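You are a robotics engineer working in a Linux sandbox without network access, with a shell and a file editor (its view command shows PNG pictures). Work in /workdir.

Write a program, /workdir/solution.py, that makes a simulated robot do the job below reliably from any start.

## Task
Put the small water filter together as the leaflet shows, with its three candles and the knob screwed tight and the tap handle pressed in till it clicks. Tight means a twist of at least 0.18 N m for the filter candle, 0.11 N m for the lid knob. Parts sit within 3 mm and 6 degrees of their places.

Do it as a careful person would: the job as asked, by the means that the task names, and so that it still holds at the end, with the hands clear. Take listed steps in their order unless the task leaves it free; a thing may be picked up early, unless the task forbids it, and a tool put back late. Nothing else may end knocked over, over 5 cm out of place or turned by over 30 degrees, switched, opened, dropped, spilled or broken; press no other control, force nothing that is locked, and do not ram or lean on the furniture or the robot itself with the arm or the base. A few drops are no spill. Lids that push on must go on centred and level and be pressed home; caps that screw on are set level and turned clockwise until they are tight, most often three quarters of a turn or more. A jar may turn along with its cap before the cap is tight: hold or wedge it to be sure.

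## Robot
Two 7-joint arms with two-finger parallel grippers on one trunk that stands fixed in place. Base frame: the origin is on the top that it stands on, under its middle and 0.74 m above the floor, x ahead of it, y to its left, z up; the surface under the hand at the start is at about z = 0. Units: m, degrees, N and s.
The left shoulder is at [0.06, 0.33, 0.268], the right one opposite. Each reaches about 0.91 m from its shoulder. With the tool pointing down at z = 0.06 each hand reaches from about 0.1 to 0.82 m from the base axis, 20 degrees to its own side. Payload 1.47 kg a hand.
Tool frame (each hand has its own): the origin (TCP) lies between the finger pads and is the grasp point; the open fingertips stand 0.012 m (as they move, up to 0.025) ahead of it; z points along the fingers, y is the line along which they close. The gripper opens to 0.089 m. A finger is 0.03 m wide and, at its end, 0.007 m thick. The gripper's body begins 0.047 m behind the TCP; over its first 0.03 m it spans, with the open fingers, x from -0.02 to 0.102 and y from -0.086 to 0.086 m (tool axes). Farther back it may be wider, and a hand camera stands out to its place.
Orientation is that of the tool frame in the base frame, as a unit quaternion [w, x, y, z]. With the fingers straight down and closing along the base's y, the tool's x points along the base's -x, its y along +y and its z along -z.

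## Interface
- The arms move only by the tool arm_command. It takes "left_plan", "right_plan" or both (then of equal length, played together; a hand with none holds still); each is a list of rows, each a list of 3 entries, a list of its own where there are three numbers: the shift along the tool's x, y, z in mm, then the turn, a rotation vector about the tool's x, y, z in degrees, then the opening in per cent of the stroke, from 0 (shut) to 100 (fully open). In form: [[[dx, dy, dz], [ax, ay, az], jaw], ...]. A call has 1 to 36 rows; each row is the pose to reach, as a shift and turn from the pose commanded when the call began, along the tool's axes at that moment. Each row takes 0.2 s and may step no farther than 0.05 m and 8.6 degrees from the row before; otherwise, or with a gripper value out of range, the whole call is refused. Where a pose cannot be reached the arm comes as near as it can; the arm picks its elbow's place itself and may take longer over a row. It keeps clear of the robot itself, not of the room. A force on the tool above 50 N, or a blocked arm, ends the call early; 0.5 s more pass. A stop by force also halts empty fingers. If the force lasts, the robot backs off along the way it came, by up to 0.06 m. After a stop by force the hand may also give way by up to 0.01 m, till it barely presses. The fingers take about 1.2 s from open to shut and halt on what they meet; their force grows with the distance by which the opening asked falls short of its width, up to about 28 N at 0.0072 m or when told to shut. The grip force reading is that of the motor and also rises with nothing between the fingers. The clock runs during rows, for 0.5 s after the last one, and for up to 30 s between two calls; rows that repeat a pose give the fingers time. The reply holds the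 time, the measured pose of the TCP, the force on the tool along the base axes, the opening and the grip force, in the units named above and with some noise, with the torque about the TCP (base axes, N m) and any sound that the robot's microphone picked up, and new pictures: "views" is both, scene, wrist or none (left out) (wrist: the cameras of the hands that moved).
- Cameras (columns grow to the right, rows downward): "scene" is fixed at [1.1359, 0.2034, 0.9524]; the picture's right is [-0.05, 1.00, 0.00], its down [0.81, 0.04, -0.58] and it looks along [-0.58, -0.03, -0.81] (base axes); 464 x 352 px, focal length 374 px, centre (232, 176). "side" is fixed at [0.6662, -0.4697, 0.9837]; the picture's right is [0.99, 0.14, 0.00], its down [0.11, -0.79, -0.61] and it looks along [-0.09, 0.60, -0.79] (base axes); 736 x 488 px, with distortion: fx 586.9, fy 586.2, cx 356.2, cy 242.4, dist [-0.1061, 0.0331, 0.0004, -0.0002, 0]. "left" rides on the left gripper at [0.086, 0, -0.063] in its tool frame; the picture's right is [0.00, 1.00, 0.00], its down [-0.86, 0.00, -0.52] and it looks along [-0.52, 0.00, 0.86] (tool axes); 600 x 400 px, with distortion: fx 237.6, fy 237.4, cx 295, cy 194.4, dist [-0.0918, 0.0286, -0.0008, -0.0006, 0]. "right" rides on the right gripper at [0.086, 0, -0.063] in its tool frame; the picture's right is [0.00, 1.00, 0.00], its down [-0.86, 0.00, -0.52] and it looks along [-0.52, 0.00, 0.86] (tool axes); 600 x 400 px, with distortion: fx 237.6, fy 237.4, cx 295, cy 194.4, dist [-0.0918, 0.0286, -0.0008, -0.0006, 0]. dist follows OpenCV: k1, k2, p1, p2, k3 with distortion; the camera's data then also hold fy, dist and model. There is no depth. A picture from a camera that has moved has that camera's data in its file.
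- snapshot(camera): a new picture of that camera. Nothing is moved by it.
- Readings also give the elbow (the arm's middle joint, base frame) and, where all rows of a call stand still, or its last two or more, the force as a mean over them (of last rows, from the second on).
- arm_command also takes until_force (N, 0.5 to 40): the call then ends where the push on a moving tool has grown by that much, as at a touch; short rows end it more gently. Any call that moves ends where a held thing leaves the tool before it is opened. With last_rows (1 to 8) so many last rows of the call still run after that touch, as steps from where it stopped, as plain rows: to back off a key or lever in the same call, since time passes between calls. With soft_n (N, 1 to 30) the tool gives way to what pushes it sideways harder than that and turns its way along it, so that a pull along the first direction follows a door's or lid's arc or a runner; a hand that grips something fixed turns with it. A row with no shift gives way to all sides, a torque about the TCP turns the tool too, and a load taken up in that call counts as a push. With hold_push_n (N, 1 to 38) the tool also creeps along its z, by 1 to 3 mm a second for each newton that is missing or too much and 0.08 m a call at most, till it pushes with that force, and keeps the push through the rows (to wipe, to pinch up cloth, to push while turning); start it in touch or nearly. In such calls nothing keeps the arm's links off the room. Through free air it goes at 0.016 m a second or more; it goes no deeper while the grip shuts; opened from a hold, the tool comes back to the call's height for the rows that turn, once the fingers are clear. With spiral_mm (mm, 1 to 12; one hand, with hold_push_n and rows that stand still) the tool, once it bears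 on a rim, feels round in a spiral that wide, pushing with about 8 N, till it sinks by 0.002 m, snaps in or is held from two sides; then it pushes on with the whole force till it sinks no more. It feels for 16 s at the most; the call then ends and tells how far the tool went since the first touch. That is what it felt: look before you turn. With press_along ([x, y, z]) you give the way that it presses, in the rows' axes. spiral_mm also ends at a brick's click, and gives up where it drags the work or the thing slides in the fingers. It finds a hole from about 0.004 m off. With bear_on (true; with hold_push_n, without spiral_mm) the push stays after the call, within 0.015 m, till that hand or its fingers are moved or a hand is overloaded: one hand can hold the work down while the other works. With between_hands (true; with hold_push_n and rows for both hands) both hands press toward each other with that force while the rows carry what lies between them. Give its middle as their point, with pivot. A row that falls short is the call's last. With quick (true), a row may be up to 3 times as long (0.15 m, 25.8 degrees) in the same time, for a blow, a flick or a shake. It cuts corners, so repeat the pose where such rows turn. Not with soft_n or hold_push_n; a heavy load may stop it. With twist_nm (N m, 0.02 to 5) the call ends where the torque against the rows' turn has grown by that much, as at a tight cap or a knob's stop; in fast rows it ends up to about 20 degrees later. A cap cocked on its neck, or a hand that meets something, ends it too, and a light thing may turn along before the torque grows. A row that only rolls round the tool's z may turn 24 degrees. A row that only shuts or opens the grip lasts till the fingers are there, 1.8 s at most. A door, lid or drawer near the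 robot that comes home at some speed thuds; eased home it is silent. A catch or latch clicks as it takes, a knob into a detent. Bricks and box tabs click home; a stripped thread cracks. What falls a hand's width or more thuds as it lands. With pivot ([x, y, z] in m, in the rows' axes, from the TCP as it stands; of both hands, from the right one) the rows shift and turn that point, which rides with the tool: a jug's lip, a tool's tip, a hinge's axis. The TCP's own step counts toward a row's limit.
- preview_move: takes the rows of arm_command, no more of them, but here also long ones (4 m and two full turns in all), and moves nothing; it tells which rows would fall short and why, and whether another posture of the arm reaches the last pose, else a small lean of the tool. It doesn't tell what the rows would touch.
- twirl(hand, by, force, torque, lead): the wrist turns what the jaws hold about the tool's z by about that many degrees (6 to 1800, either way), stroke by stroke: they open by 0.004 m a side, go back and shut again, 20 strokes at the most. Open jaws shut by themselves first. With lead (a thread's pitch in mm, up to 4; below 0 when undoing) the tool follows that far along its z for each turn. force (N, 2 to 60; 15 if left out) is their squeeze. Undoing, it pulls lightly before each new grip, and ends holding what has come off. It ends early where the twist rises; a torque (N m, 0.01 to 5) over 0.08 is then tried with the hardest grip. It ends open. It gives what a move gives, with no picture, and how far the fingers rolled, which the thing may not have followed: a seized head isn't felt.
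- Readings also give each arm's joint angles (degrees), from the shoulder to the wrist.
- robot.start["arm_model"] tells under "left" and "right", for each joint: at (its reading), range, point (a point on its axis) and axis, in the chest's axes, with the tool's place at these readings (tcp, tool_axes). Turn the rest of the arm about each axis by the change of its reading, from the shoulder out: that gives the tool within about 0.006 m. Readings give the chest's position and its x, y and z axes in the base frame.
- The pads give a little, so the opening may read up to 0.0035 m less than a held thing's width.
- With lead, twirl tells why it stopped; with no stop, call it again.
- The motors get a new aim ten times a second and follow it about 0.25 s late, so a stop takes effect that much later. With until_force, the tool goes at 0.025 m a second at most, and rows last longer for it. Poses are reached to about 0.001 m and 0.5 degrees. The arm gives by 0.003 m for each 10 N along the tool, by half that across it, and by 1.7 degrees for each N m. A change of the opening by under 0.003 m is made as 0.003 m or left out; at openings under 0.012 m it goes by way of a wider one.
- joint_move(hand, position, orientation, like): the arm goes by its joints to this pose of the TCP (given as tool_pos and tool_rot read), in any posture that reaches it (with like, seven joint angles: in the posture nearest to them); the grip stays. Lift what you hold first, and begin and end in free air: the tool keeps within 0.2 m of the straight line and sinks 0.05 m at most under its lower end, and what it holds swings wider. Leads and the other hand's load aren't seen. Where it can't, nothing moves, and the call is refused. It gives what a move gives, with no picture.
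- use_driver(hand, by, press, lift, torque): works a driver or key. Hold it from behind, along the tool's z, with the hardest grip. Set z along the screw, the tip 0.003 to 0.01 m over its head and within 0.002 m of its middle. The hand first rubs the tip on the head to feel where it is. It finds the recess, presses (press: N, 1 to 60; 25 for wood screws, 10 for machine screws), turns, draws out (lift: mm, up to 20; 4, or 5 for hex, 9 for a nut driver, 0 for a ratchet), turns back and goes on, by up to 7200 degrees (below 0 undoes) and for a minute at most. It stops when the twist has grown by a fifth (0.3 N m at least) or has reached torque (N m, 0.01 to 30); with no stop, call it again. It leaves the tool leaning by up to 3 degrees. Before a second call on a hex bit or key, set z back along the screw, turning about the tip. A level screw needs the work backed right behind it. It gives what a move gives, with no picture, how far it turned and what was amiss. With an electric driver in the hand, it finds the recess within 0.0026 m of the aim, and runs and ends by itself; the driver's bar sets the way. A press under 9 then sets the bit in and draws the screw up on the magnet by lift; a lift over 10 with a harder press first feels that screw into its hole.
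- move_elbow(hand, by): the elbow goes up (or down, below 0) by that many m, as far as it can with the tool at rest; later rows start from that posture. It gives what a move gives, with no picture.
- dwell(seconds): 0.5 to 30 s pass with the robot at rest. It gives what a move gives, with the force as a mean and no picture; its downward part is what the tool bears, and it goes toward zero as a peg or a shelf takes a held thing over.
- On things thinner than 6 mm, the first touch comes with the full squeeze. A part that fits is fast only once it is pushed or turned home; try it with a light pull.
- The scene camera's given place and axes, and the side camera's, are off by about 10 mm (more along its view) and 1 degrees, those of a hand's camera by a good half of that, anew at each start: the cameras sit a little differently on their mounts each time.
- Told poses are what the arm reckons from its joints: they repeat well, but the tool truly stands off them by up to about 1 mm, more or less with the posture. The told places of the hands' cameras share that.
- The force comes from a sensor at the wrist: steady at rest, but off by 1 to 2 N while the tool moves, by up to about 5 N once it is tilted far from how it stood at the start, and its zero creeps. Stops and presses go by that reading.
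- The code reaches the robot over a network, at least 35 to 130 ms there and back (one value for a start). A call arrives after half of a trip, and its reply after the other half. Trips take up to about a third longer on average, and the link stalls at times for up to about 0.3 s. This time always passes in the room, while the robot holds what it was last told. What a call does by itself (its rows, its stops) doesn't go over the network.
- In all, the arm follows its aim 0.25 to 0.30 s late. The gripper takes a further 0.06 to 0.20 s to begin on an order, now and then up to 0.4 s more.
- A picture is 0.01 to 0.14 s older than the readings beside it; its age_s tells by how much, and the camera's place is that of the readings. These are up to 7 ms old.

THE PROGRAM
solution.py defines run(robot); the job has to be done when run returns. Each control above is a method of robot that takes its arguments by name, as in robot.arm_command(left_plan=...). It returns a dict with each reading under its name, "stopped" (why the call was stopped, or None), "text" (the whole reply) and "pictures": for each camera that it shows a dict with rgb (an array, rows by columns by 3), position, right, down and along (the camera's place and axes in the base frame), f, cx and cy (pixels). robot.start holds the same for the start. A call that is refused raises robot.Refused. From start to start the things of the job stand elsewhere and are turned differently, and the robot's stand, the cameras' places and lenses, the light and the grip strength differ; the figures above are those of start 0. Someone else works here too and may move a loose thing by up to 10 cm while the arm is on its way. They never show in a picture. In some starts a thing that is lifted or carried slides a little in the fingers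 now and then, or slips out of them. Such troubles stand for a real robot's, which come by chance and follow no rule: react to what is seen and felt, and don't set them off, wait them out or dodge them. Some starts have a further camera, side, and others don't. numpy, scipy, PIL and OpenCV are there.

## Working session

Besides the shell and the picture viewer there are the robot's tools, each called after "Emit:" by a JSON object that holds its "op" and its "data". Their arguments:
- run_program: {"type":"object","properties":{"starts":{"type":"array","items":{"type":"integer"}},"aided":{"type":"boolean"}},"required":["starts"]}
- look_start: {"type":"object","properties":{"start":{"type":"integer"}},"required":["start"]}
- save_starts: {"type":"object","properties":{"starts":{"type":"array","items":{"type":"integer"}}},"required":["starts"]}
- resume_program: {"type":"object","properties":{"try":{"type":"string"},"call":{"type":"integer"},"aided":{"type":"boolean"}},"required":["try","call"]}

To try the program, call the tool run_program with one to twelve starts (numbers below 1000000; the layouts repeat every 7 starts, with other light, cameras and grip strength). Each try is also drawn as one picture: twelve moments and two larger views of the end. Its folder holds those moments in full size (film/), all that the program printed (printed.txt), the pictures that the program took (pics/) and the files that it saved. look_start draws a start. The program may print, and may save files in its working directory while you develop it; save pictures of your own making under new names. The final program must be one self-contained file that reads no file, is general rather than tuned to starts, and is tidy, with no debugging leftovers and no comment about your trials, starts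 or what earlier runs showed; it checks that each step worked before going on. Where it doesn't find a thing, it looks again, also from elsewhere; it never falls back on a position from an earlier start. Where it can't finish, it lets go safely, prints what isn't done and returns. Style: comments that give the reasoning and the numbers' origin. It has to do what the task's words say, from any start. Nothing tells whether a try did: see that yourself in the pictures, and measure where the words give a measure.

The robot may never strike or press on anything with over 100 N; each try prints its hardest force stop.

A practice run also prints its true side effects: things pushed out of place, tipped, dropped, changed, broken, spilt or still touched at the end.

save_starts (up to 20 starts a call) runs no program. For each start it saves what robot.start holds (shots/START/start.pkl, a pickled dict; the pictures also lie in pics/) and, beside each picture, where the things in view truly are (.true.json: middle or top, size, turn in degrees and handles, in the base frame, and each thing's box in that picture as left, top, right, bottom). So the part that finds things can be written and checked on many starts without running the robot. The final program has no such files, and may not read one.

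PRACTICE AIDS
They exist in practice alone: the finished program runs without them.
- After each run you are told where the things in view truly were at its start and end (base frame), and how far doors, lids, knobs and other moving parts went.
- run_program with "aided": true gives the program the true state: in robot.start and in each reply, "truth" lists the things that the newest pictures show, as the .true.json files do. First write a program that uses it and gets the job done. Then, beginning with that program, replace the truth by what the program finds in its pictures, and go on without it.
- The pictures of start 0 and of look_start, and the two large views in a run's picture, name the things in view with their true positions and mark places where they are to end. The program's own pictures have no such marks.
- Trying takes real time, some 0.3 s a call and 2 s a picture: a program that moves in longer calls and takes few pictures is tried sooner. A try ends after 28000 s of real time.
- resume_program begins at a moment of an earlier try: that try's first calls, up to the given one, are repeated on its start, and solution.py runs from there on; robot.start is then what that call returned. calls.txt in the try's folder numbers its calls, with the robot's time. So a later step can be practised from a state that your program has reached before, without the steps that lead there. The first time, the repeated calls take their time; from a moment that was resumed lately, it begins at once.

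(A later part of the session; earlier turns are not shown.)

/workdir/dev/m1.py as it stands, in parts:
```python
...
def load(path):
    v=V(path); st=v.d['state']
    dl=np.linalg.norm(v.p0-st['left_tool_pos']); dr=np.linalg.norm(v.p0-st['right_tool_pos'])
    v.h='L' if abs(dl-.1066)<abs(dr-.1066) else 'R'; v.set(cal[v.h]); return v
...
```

```bash
cd /workdir; ls; ls dev src runs | head -100; cat src/a_core.py
```

```text
dev
pics
runs
shots
solution.py
src
start0
tmp
dev:
cal0.pkl
cal0.py
e1.py
e10.py
e11.py
e12.py
e13.py
e14.py
e15.py
e16.py
e2.py
e3.py
e4.py
e5.py
e6.py
e7.py
e8.py
e9.py
geo.py
kin.py
lib0.py
lib1.py
m1.py
m2.py
m3.py
mos.py
s1.py
sh.py

runs:
002_start3
003_start0
004_start0
005_start0
006_start0
007_start0
008_start0
009_start0
010_start0
011_start0
012_start0
013_start0
014_start0
015_start0
016_start0
017_start0
018_start0
019_start0
020_start0
021_start0
022_start0
023_start0
024_start0
025_start1
025_start2
025_start3
025_start4
025_start5
025_start6
025_start7

src:
a_core.py
import math

import cv2
import numpy as np
from scipy import ndimage
from scipy.optimize import least_squares
from scipy.spatial.transform import Rotation

MM = 1e-3
UP = np.array([0.0, 0.0, 1.0])


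class Trouble(Exception):
    """A step did not go as it should. The job looks again and repeats the step."""


# ---------------------------------------------------------------------------------------------
# Geometry. Lengths are in metres and angles in degrees, in the base frame.
# ---------------------------------------------------------------------------------------------

def unit(angle):
    return np.array([math.cos(math.radians(angle)), math.sin(math.radians(angle))])


def bearing(vector):
    return math.degrees(math.atan2(vector[1], vector[0]))


def wrap(angle, period=360.0):
    return (angle + period / 2) % period - period / 2


def point(xy, z):
    return np.array([xy[0], xy[1], z], float)


def norm(vector):
    return float(np.linalg.norm(vector))


def turn(axis, angle):
    return Rotation.from_rotvec(np.radians(angle) * np.asarray(axis, float)).as_matrix()


def tool_axes(yaw, lean=0.0):
    """Fingers down and the camera's side toward yaw; lean tips the fingers toward that side."""
    c, s = unit(yaw)
    return np.array([[c, s, 0], [s, -c, 0], [0, 0, -1.0]]) @ turn([0, 1, 0], lean)


def fingertip(opening):
    """How far the fingertips stand ahead of the TCP: they swing on links 55 mm long."""
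    return math.sqrt(0.055 ** 2 - (opening / 2 - 0.0089) ** 2) - 0.030


# ---------------------------------------------------------------------------------------------
# The arms
# ---------------------------------------------------------------------------------------------

STROKE = 0.0888         # the gripper's full opening
SHOULDER_Z = 0.268
UPPER_ARM = (0.293, 0.0525)     # along the link and across it, from robot.start["arm_model"]
FOREARM = (0.3425, 0.0775)
HAND = (0.246, 0.076)           # from the wrist to the TCP, along the tool and across it
ROLL_LIMIT = 168.0      # the last joint ends at 175 degrees; driven past it, the elbow swings out


class Arm:
    """One arm. Its elbow is kept up, in the upright plane through shoulder and hand."""

    def __init__(self, robot, side, readings):
        self.robot, self.side, self.readings = robot, side, readings
        self.sign = 1 if side == "right" else -1
        self.shoulder = np.array(robot.start["arm_model"][side]["point"][0][:2])
        self.jaw = self.opening
        self.goal = (self.pos, self.rot)

    def read(self, name):
        return self.readings[f"{self.side}_{name}"]

    @property
    def pos(self):
        return np.array(self.read("tool_pos"), float)

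    @property
    def rot(self):
        w, x, y, z = self.read("tool_rot")
        return Rotation.from_quat([x, y, z, w]).as_matrix()

    @property
    def yaw(self):
        return wrap(bearing(self.rot[:, 1]) + 90)

    @property
    def opening(self):
        return self.read("opening")

    @property
    def force(self):
        return np.array(self.read("force"), float)

    @property
    def moment(self):
        return np.array(self.read("moment"), float)

    @property
    def roll_left(self):
        """How far the wrist can still roll clockwise."""
        return ROLL_LIMIT - self.sign * self.read("joint angles")[6]

    def outward(self, xy):
        return bearing(np.asarray(xy)[:2] - self.shoulder)

    def posture(self, pos, rot):
        """The elbow-up joint angles for a pose, and how much reach is to spare there."""
        wrist = pos - HAND[0] * rot[:, 2]
        out = norm(wrist[:2] - self.shoulder) - HAND[1]
        rise = wrist[2] - SHOULDER_Z
        a, b, span = norm(UPPER_ARM), norm(FOREARM), math.hypot(out, rise)
        d = min(span, a + b - 1e-4)
        bend_a, bend_b = bearing(UPPER_ARM), bearing(FOREARM)
        lift = bearing((rise, out)) - math.degrees(math.acos((a * a + d * d - b * b) / (2 * a * d))) - bend_a
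        elbow = math.degrees(math.acos((a * a + b * b - d * d) / (2 * a * b))) - bend_a - bend_b
        swing = self.outward(wrist)
        pitch = math.degrees(math.asin(np.clip(rot[:2, 2] @ unit(swing), -1, 1)))
        roll = wrap(swing - bearing(rot[:, 1]) - 90)
        return [self.sign * swing, lift, 0, 180 - elbow, 0, elbow - lift - pitch, self.sign * roll], a + b - span

    def reaches(self, pos, rot):
        angles, spare = self.posture(pos, rot)
        return spare > 0.012 and abs(angles[6]) < ROLL_LIMIT and angles[3] < 150

    def call(self, name, **args):
        reply = getattr(self.robot, name)(**args)
        self.readings.update(reply)
        return reply

    def play(self, rows, **options):
        """Send (shift in m, turn in degrees) rows in the tool's axes; return why they stopped."""
        plan = [[(np.asarray(shift) / MM).tolist(), np.asarray(rotation, float).tolist(),
                 min(100.0, 100 * self.jaw / STROKE)] for shift, rotation in rows]
        stopped = self.call("arm_command", **{self.side + "_plan": plan}, views="none", **options)["stopped"]
        if stopped and "as was asked" not in stopped and "amount asked" not in stopped and "it sank" not in stopped:
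            raise Trouble(stopped)
        return stopped

    def move(self, pos, rot=None, jaw=None, step=0.035, **options):
        """A straight line from the measured pose, so that earlier tracking errors don't add up."""
        self.goal = (np.array(pos, float), self.goal[1] if rot is None else rot)
        self.jaw = self.jaw if jaw is None else jaw
        shift = self.rot.T @ (self.goal[0] - self.pos)
        rotation = Rotation.from_matrix(self.rot.T @ self.goal[1]).as_rotvec(degrees=True)
        count = min(36, max(1, math.ceil(max(norm(shift) / step, norm(rotation) / 7))))
        return self.play([(shift * k / count, rotation * k / count) for k in range(1, count + 1)], **options)

    def to_height(self, z, **options):
        return self.move(point(self.goal[0], z), **options)

    def settle(self):
        """Joint friction leaves the tool up to a millimetre off: measure at rest and correct."""
        self.call("dwell", seconds=0.5)
        for _ in range(2):
            tilt = Rotation.from_matrix(self.rot.T @ self.goal[1]).as_rotvec(degrees=True)
            if norm(self.goal[0] - self.pos) < 0.4 * MM and norm(tilt[:2]) < 0.3:
                break
            self.move(self.goal[0])

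    def travel(self, pos, rot):
        """By the joints. Between two elbow-up postures the hand stays level and arches upward."""
        x, y, z, w = Rotation.from_matrix(rot).as_quat()
        self.goal = (np.array(pos, float), rot)
        stopped = self.call("joint_move", hand=self.side, position=self.goal[0].tolist(),
                            orientation=[float(v) for v in (w, x, y, z)],
                            like=[float(v) for v in self.posture(self.goal[0], rot)[0]])["stopped"]
        if stopped:
            raise Trouble(stopped)

    def grip(self, width):
        self.jaw = width
        self.play([(np.zeros(3), np.zeros(3))])
```

```bash
cd /workdir; cat dev/s1.py; cat dev/geo.py; cat dev/cal0.py; cat dev/sh.py
```

```text
import pickle
SURVEY=[(.45,.30,150),(.58,.36,-150),(.64,.40,-70),(.66,.30,20),(.60,.05,-20),(.55,.02,-110),(.38,-.10,-60),(.33,0,-170),(.27,.02,40),(.40,.15,100)]
def run(robot):
    rd=dict(robot.start); L=Arm(robot,'left',rd); R=Arm(robot,'right',rd)
    def snap(n):
        o=robot.snapshot(camera='left'); pickle.dump({'pic':o['pictures']['left'],'truth':o.get('truth'),'state':{k:v for k,v in rd.items() if k not in('pictures','text')}},open(n+'.pkl','wb')); return o
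    R.to_height(.38); R.travel([.3,-.45,.35],tool_axes(-30))
    L.to_height(max(.35,L.pos[2])); seals=[]
    for k,(x,y,yaw) in enumerate(SURVEY):
        L.travel([x,y,.33],tool_axes(yaw)); o=snap('s%d'%k); print(k,rd['time_s'],L.pos,rd['left_joint angles'],o['pictures']['left'].get('age_s'))
        s=[t['centre'] for t in o['truth'] if 'seal' in t['name']]
        if len(s)==3: seals=s
    c=np.mean(seals,0)[:2]
    for k,(dy,ox,oy,z) in enumerate([(150,.03,0,.19),(90,0,.07,.2),(30,.06,-.07,.19),(-30,-.02,0,.18),(-90,.06,.07,.19),(-150,0,-.07,.2)]):
        yaw=L.outward(c)+dy; Rm=tool_axes(yaw); p=point(c,z)-Rm@[ox,oy,0]
        if not L.reaches(p,Rm): p[:2]-=unit(L.outward(p))*.05
        L.travel(p,Rm); o=snap('c%d'%k); p0=L.pos; L.call('dwell',seconds=.5); print(k,rd['time_s'],np.round((L.pos-p0)*1000,2)); 
        if k%2: snap('d%d'%k)
import numpy as np, cv2, pickle
from scipy.spatial.transform import Rotation as Rot
from scipy.optimize import least_squares
from scipy.ndimage import map_coordinates
class V:
        d=pickle.load(open(path+'.pkl','rb')); s.d=d; s.pic=p=d['pic']; s.name=path.split('/')[-1]
        s.R0=Rot.from_matrix(np.stack([p['right'],p['down'],p['along']],1)).as_matrix(); s.p0=np.array(p['position'])
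        s.img=cv2.GaussianBlur(p['rgb'].astype(np.float32),(0,0),0.7); s.set(np.zeros(6))
    def set(s,c):
        s.p=s.p0+s.R0@c[:3]; s.R=s.R0@Rot.from_rotvec(c[3:6]).as_matrix(); s.fs=1+(c[6] if len(c)>6 else 0)
    def proj(s,P):
        Q=(np.asarray(P,float)-s.p)@s.R; x=Q[...,0]/Q[...,2]; y=Q[...,1]/Q[...,2]; pic=s.pic
        k1,k2,p1,p2,k3=pic.get('dist',np.zeros(5)); r=x*x+y*y; g=1+k1*r+k2*r*r
        return np.stack([pic['cx']+s.fs*pic['f']*(x*g+2*p1*x*y+p2*(r+2*x*x)),pic['cy']+s.fs*pic.get('fy',pic['f'])*(y*g+p1*(r+2*y*y)+2*p2*x*y)],-1)
    def ray(s,uv):
        pic=s.pic; K=np.array([[pic['f'],0,pic['cx']],[0,pic.get('fy',pic['f']),pic['cy']],[0,0,1]])
        n=cv2.undistortPoints(np.asarray(uv,float).reshape(-1,1,2),K,np.array(pic.get('dist',np.zeros(5)),float)).reshape(-1,2)
        return np.c_[n,np.ones(len(n))]@s.R.T
    def onz(s,uv,z):
        r=s.ray(uv); return s.p+r*((z-s.p[2])/r[:,2])[:,None]
    def ortho(s,c,z,half,res):
        g=np.arange(-half,half,res); X,Y=np.meshgrid(g,-g)
        uv=s.proj(np.stack([c[0]+X,c[1]+Y,z+0*X],-1)).astype(np.float32)
        return cv2.remap(s.pic['rgb'][...,::-1],uv[...,0],uv[...,1],cv2.INTER_CUBIC)
    def profile(s,c,half,z0,z1,res,grid=0.005,gain=1.3):
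        # picture warped on the vertical plane through c that faces the camera
        d=np.array(c[:2])-s.p[:2]; d/=np.linalg.norm(d); u=np.array([d[1],-d[0]])
        A,Z=np.meshgrid(np.arange(-half,half,res),np.arange(z1,z0,-res))
        uv=s.proj(np.stack([c[0]+A*u[0],c[1]+A*u[1],Z],-1)).astype(np.float32)
        im=cv2.remap(s.pic['rgb'][...,::-1],uv[...,0],uv[...,1],cv2.INTER_CUBIC)
        im=np.clip(255*(im/255.)**0.8*gain,0,255).astype('uint8')
        for a in np.arange(-round(half/grid),round(half/grid)+1)*grid:
            for z in np.arange(np.ceil(z0/grid),np.floor(z1/grid)+1)*grid:
                cv2.circle(im,(int(round((a+half)/res)),int(round((z1-z)/res))),1,(0,0,255) if abs(a)<1e-6 else (0,255,255),-1)
        for z in np.arange(np.ceil(z0/0.01),np.floor(z1/0.01)+1)*0.01: cv2.putText(im,'%d'%round(z*1000),(2,int((z1-z)/res)+4),0,0.4,(255,255,255),1)
        cv2.putText(im,s.name,(35,14),0,0.5,(0,255,255),1)
        return im
def circ(x,y,z,r,a): return np.stack([x+r*np.cos(a),y+r*np.sin(a),z+0*a],-1)
def edges(v,P,P2,w):
    uv=v.proj(P); t=v.proj(P2)-uv; t/=np.linalg.norm(t,axis=1)[:,None]; n=np.c_[t[:,1],-t[:,0]]
    s=np.arange(-w-1,w+1.01,0.25); G=(uv[:,None]+n[:,None]*s[None,:,None]).astype(np.float32)
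    pr=np.stack([map_coordinates(v.img[...,k],[G[...,1],G[...,0]],order=1,mode='nearest') for k in range(3)],-1)
    g=np.linalg.norm(pr[:,8:]-pr[:,:-8],axis=-1); s=s[4:-4]
    i=np.argmax(g*np.exp(-(s/w)**2*0.5),1); 
    ok=(i>0)&(i<len(s)-1)&(g.max(1)>8)&(uv[:,0]>w+2)&(uv[:,0]<598-w)&(uv[:,1]>w+2)&(uv[:,1]<398-w)
    i=np.clip(i,1,len(s)-2); k=np.arange(len(i)); a,b,c=g[k,i-1],g[k,i],g[k,i+1]
    o=s[i]+0.25*np.clip(0.5*(a-c)/np.minimum(a-2*b+c,-1e-6),-2,2)
    return uv+n*o[:,None],n,ok
def draw(v,curves,P,half,out=600,gain=1.3):
    u=v.proj(P); s=out/(2*half); M=np.array([[s,0,out/2-s*u[0]],[0,s,out/2-s*u[1]]])
    im=cv2.warpAffine(v.pic['rgb'][...,::-1],M,(out,out),flags=cv2.INTER_CUBIC); im=np.clip(255*(im/255.)**0.8*gain,0,255).astype('uint8')
    for C in curves:
        for q in v.proj(C)*s+M[:,2]:
            if np.all(np.abs(q)<1e4): cv2.circle(im,(int(q[0]*16),int(q[1]*16)),16,(0,255,255),-1,cv2.LINE_AA,4)
    cv2.putText(im,v.name,(5,18),0,0.6,(0,255,255),1)
    return im
from geo import *; from mos import save
import glob
d='/workdir/runs/005_start0/'
seals=np.array([[0.594,-0.023],[0.598,0.112],[0.654,0.0]])
def redblobs(v):
    im=v.pic['rgb'].astype(np.float32); m=((im[...,0]>1.7*im[...,1]+5)).astype('uint8')
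    n,l,st,c=cv2.connectedComponentsWithStats(m); return c[1:][st[1:,4]>40]
out={}
for H in 'LR':
    vs=[V(f[:-4]) for f in sorted(glob.glob(d+H+'*.pkl'),key=lambda f:int(f.split('/')[-1][1:-4]))]
    obs=[]
    for v in vs:
        bl=redblobs(v)
        for k,s in enumerate(seals):
            u=v.proj([*s,0.004])
            if len(bl) and (np.array([*s,0])-v.p)@v.R[:,2]>0.05 and 25<u[0]<575 and 25<u[1]<260:
                e=np.linalg.norm(bl-u,axis=1)
                if e.min()<20: obs.append((v,k,bl[e.argmin()]))
    def res(x):
        for v in vs: v.set(x[:6])
        return np.concatenate([v.proj([*x[6+2*k:8+2*k],0.004])-u for v,k,u in obs])
    r=least_squares(res,np.r_[np.zeros(6),seals.ravel()],loss='soft_l1',f_scale=0.5); x=r.x
    print(H,len(obs),np.round(x[:3]*1000,2),np.round(np.degrees(x[3:6]),2),np.round((x[6:]-seals.ravel())*1000,2),'rms',np.sqrt(np.mean(r.fun**2)))
    # edge based
    x=np.r_[x,0.0148,0.0,0.008]
    A=np.linspace(0,2*np.pi,48,endpoint=False)
    for it in range(4):
        E=[]
        for v in vs: v.set(x[:6])
        for v,k,u in obs:
            c=x[6+2*k:8+2*k]; nrm=np.c_[np.cos(A),np.sin(A)]; near=((v.p[:2]-c)@nrm.T>x[12])
            z=np.where(near,0,x[14]); 
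            q,n,ok=edges(v,circ(*c,z,x[12],A),circ(*c,z,x[12],A+.01),2.5); E.append((v,k,A[ok],near[ok],q[ok],n[ok]))
        def res2(x):
            for v in vs: v.set(x[:6])
            return np.concatenate([((v.proj(circ(*x[6+2*k:8+2*k],np.where(nr,0,x[14]),x[12],a))-q)*n).sum(1)+x[13] for v,k,a,nr,q,n in E])
        r=least_squares(res2,x,loss='soft_l1',f_scale=0.3,x_scale='jac'); x=r.x
    print(H,np.round(x[:3]*1000,2),np.round(np.degrees(x[3:6]),2),np.round((x[6:12]-seals.ravel())*1000,2),x[12:],'rms',np.sqrt(np.mean(r.fun**2)))
    for v,k,a,nr,q,n in E:
        rr=least_squares(lambda c:((v.proj(circ(*c,np.where(nr,0,x[14]),x[12],a))-q)*n).sum(1)+x[13],x[6+2*k:8+2*k],loss='soft_l1',f_scale=.3)
        print('  ',v.name,k,np.round((rr.x-x[6+2*k:8+2*k])*1000,2),end=';')
    print(); out[H]=x[:6]
pickle.dump(out,open('cal0.pkl','wb'))
ims=[]
for n in ['gripf100','gripf40','gripf12','grips']:
    v=V(d+n); v.set(out['R']); p=np.array(v.d['state']['left_tool_pos']); 
    v.p=v.p-[0,0,p[2]]; ims.append(v.profile(p,0.11,-0.04,0.16,0.0003,0.01,1.6))
save(ims,2)
import sys,pickle,cv2,numpy as np
# sh.py rundir cols scale names... : mosaic of saved pictures
d=sys.argv[1]; cols=int(sys.argv[2]); sc=float(sys.argv[3]); ims=[]
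for n in sys.argv[4:]:
    box=None
    if ':' in n: n,b=n.split(':'); box=list(map(int,b.split(',')))
    im=pickle.load(open(f'/workdir/runs/{d}/{n}.pkl','rb'))['pic']['rgb'][...,::-1]
    if box: im=im[box[1]:box[3],box[0]:box[2]]
    im=cv2.resize(im,(int(600*sc),int(400*sc)),interpolation=cv2.INTER_CUBIC); im=np.clip(255*(im/255.)**0.8*1.15,0,255).astype('uint8')
    cv2.putText(im,n,(5,18),0,0.6,(0,255,255),1); ims.append(im)
while len(ims)%cols: ims.append(ims[0]*0)
cv2.imwrite('/workdir/tmp/a.png',np.vstack([np.hstack(ims[i:i+cols]) for i in range(0,len(ims),cols)]))
```

```bash
cd /workdir; python3 dev/sh.py 025_start1 3 1 s0 s1 s2 s3 s4 s5 s6 s7 s8 s9 c0 c1; python3 - <<'E'
import pickle
d=pickle.load(open('/workdir/runs/025_start1/s0.pkl','rb'))
for t in d['truth']: print(t)
print({k:v for k,v in d['pic'].items() if k!='rgb'})
s=pickle.load(open('/workdir/shots/1/start.pkl','rb'))
print(s.keys()); print({k:(v['rgb'].shape) for k,v in s['pictures'].items()})
E
```

```text
{'name': 'small filter tank', 'centre': [0.424, 0.05, 0.068], 'size': [0.144, 0.202, 0.135], 'yaw': 65.0, 'tilt': 0, 'foot_top_z': [0.0, 0.135]}
{'name': 'mineral cartridge', 'centre': [0.633, 0.467, 0.049], 'size': [0.064, 0.064, 0.097], 'yaw': 148.0, 'tilt': 0, 'foot_top_z': [0.0, 0.097]}
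{'name': 'candle plate', 'centre': [0.619, 0.286, 0.017], 'size': [0.144, 0.144, 0.034], 'yaw': 135.0, 'tilt': 0, 'foot_top_z': [0.0, 0.034]}
{'name': 'candle seal', 'centre': [0.648, -0.002, 0.004], 'size': [0.03, 0.029, 0.008], 'yaw': 18.0, 'tilt': 0, 'foot_top_z': [0.0, 0.008]}
{'name': 'candle seal', 'centre': [0.584, 0.133, 0.004], 'size': [0.03, 0.029, 0.008], 'yaw': -44.0, 'tilt': 0, 'foot_top_z': [0.0, 0.008]}
{'name': 'candle seal', 'centre': [0.604, 0.065, 0.004], 'size': [0.03, 0.029, 0.008], 'yaw': 164.0, 'tilt': 0, 'foot_top_z': [0.0, 0.008]}
{'name': 'large gasket', 'centre': [0.137, 0.055, 0.029], 'size': [0.134, 0.134, 0.009], 'yaw': -43.0, 'tilt': 0, 'foot_top_z': [0.024, 0.033]}
{'name': 'upper chamber', 'centre': [0.296, -0.12, 0.058], 'size': [0.135, 0.135, 0.115], 'yaw': -11.0, 'tilt': 0, 'foot_top_z': [0.0, 0.115]}
{'name': 'strainer', 'centre': [0.137, 0.055, 0.012], 'size': [0.14, 0.14, 0.024], 'yaw': -43.0, 'tilt': 0, 'foot_top_z': [0.0, 0.024]}
{'name': 'small filter lid', 'centre': [0.729, 0.157, 0.022], 'size': [0.144, 0.144, 0.044], 'yaw': -135.0, 'tilt': 0, 'foot_top_z': [0.0, 0.044]}
{'name': 'tap handle', 'centre': [0.508, 0.162, 0.018], 'size': [0.038, 0.022, 0.036], 'yaw': -30.0, 'tilt': 0, 'foot_top_z': [0.0, 0.036]}
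{'name': 'filter candle', 'centre': [0.759, 0.415, 0.043], 'size': [0.04, 0.039, 0.086], 'yaw': 119.0, 'tilt': 0, 'foot_top_z': [0.0, 0.086]}
{'name': 'filter candle', 'centre': [0.712, 0.356, 0.043], 'size': [0.04, 0.039, 0.086], 'yaw': 112.0, 'tilt': 0, 'foot_top_z': [0.0, 0.086]}
{'name': 'filter candle', 'centre': [0.455, 0.23, 0.043], 'size': [0.04, 0.039, 0.086], 'yaw': -42.0, 'tilt': 0, 'foot_top_z': [0.0, 0.086]}
{'name': 'lid knob', 'centre': [0.562, 0.202, 0.011], 'size': [0.034, 0.034, 0.022], 'yaw': -45.0, 'tilt': 0, 'foot_top_z': [0.0, 0.022]}
{'name': 'water filter leaflet', 'centre': [0.405, 0.482, 0.133], 'size': [0.42, 0.193, 0.265], 'yaw': 46.0, 'tilt': 0, 'foot_top_z': [0.0, 0.265]}
{'position': array([0.3769, 0.3419, 0.3923]), 'right': array([0.5009, 0.8655, 0.0021]), 'down': array([ 0.7395, -0.4292,  0.5186]), 'along': array([ 0.4497, -0.2582, -0.855 ]), 'f': 237.6, 'cx': 295.0, 'cy': 194.4, 'fy': 237.4, 'dist': array([-0.0918,  0.0286, -0.0008, -0.0006,  0.    ]), 'model': 'radial', 'age_s': 0.035}
dict_keys(['stopped', 'text', 'time_s', 'left_tool_pos', 'left_tool_rot', 'left_force', 'left_moment', 'left_opening', 'left_grasp_force', 'left_joint angles', 'left_elbow', 'right_tool_pos', 'right_tool_rot', 'right_force', 'right_moment', 'right_opening', 'right_grasp_force', 'right_joint angles', 'right_elbow', 'chest position', 'chest axes', 'pictures', 'arm_model'])
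{'scene': (352, 464, 3), 'right': (400, 600, 3), 'left': (400, 600, 3), 'side': (488, 736, 3)}
```

View /workdir/tmp/a.png

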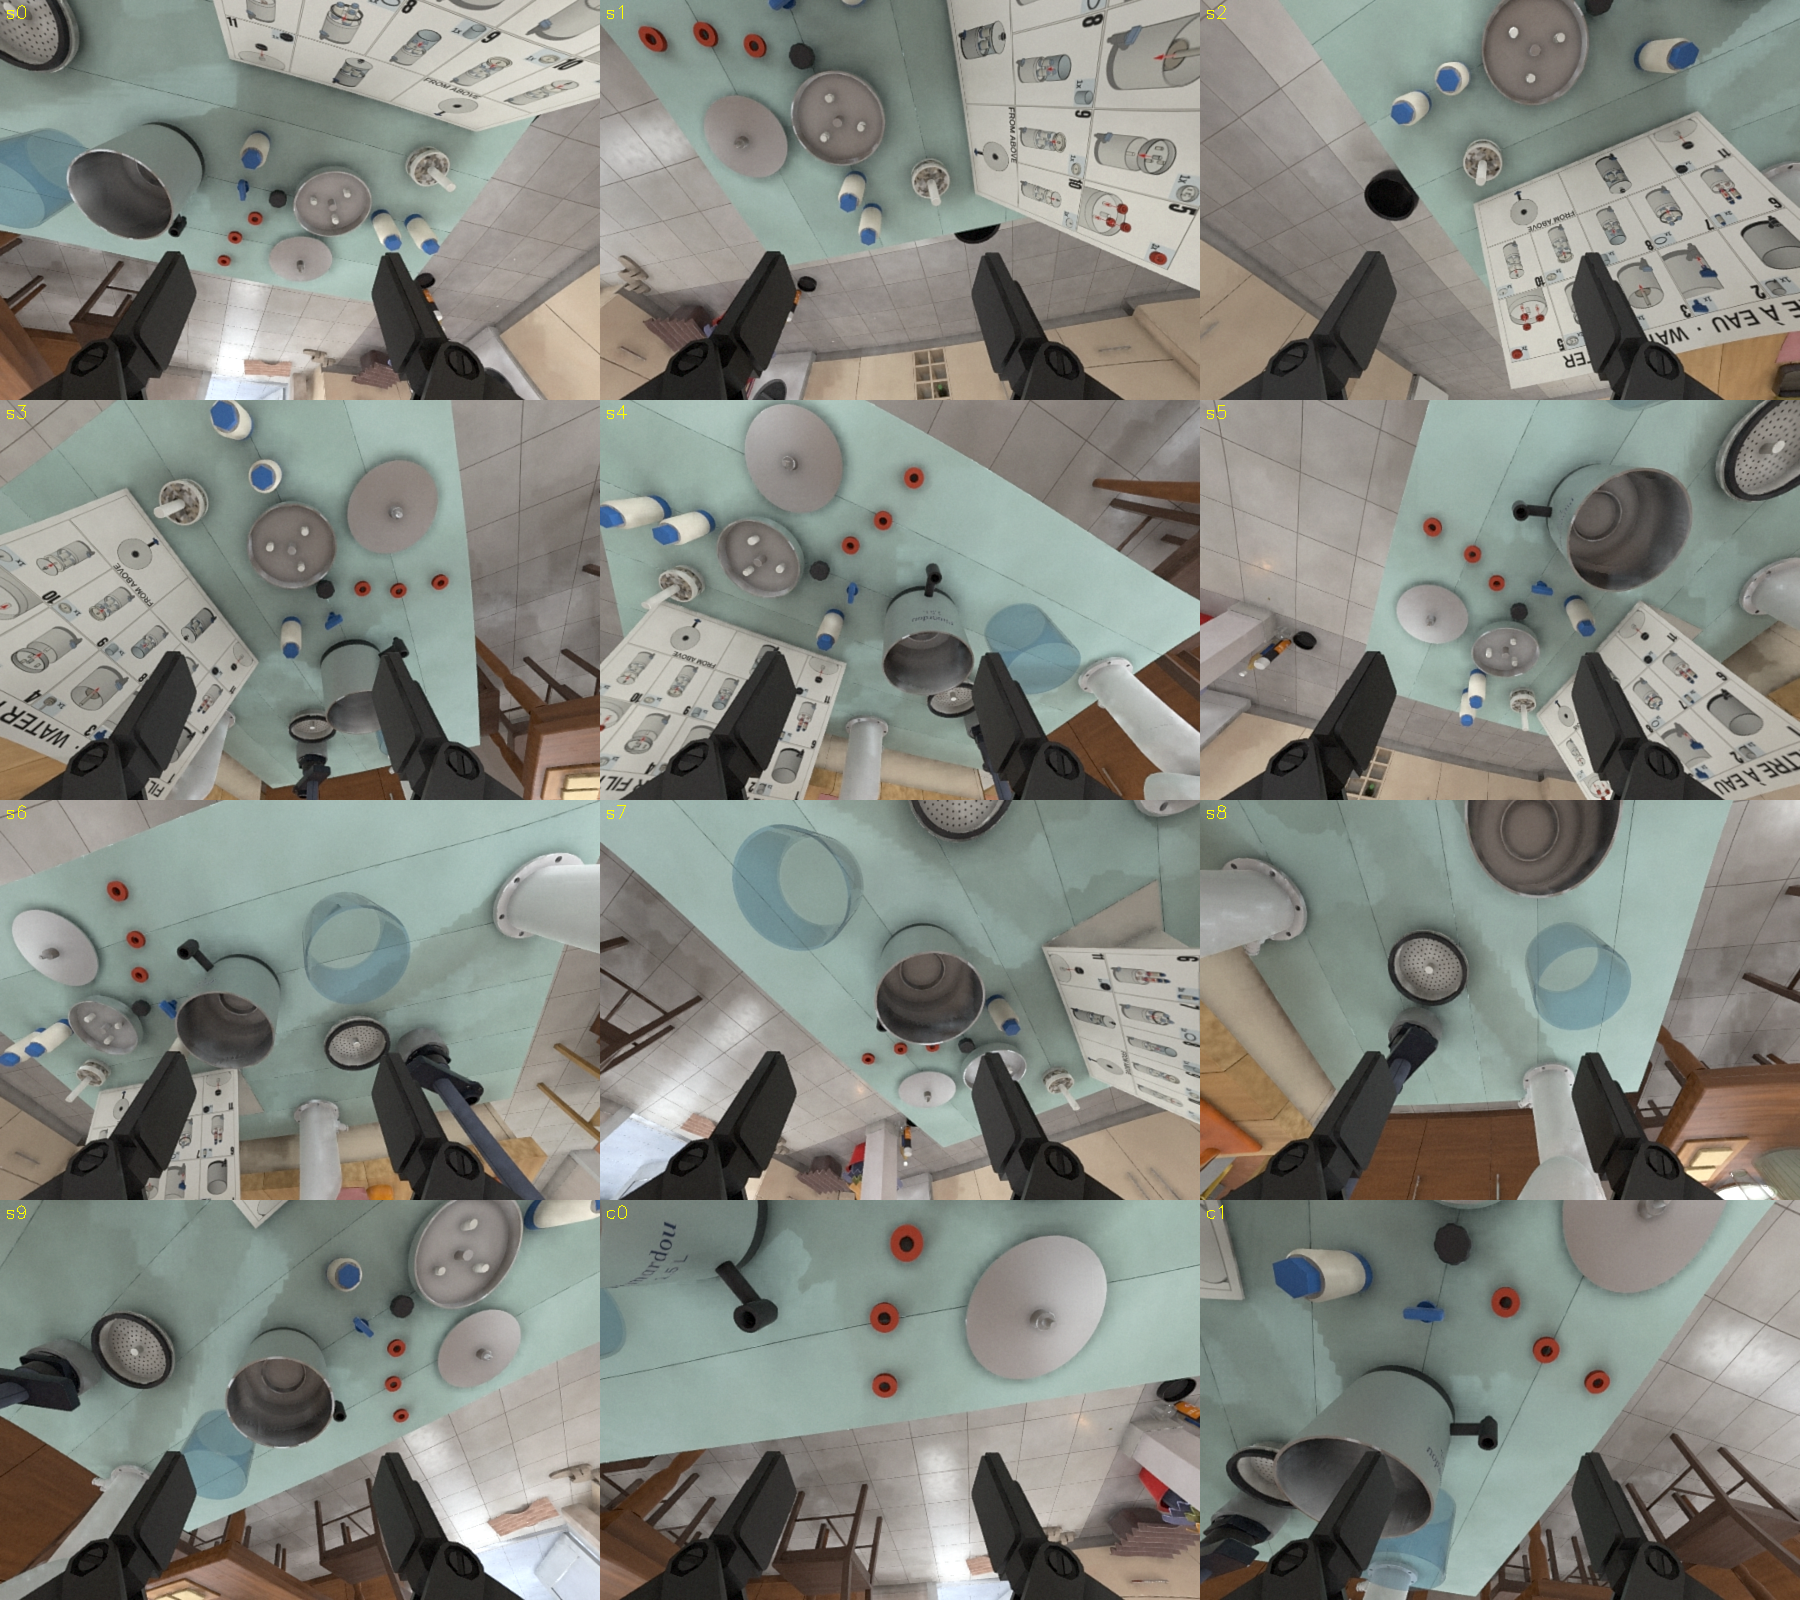

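```bash
cd /workdir; python3 - <<'E'
import pickle,cv2,numpy as np
ims=[]
for s in range(2,8):
  for n in ['s4','s9']:
    im=pickle.load(open(f'runs/025_start{s}/{n}.pkl','rb'))['pic']['rgb'][:300,:,::-1].copy()
    cv2.putText(im,f'{s} {n}',(5,18),0,0.6,(0,255,255),1); ims.append(im)
cv2.imwrite('tmp/a.png',np.vstack([np.hstack(ims[i:i+3]) for i in range(0,12,3)]))
E
```

```text
(no output)
```

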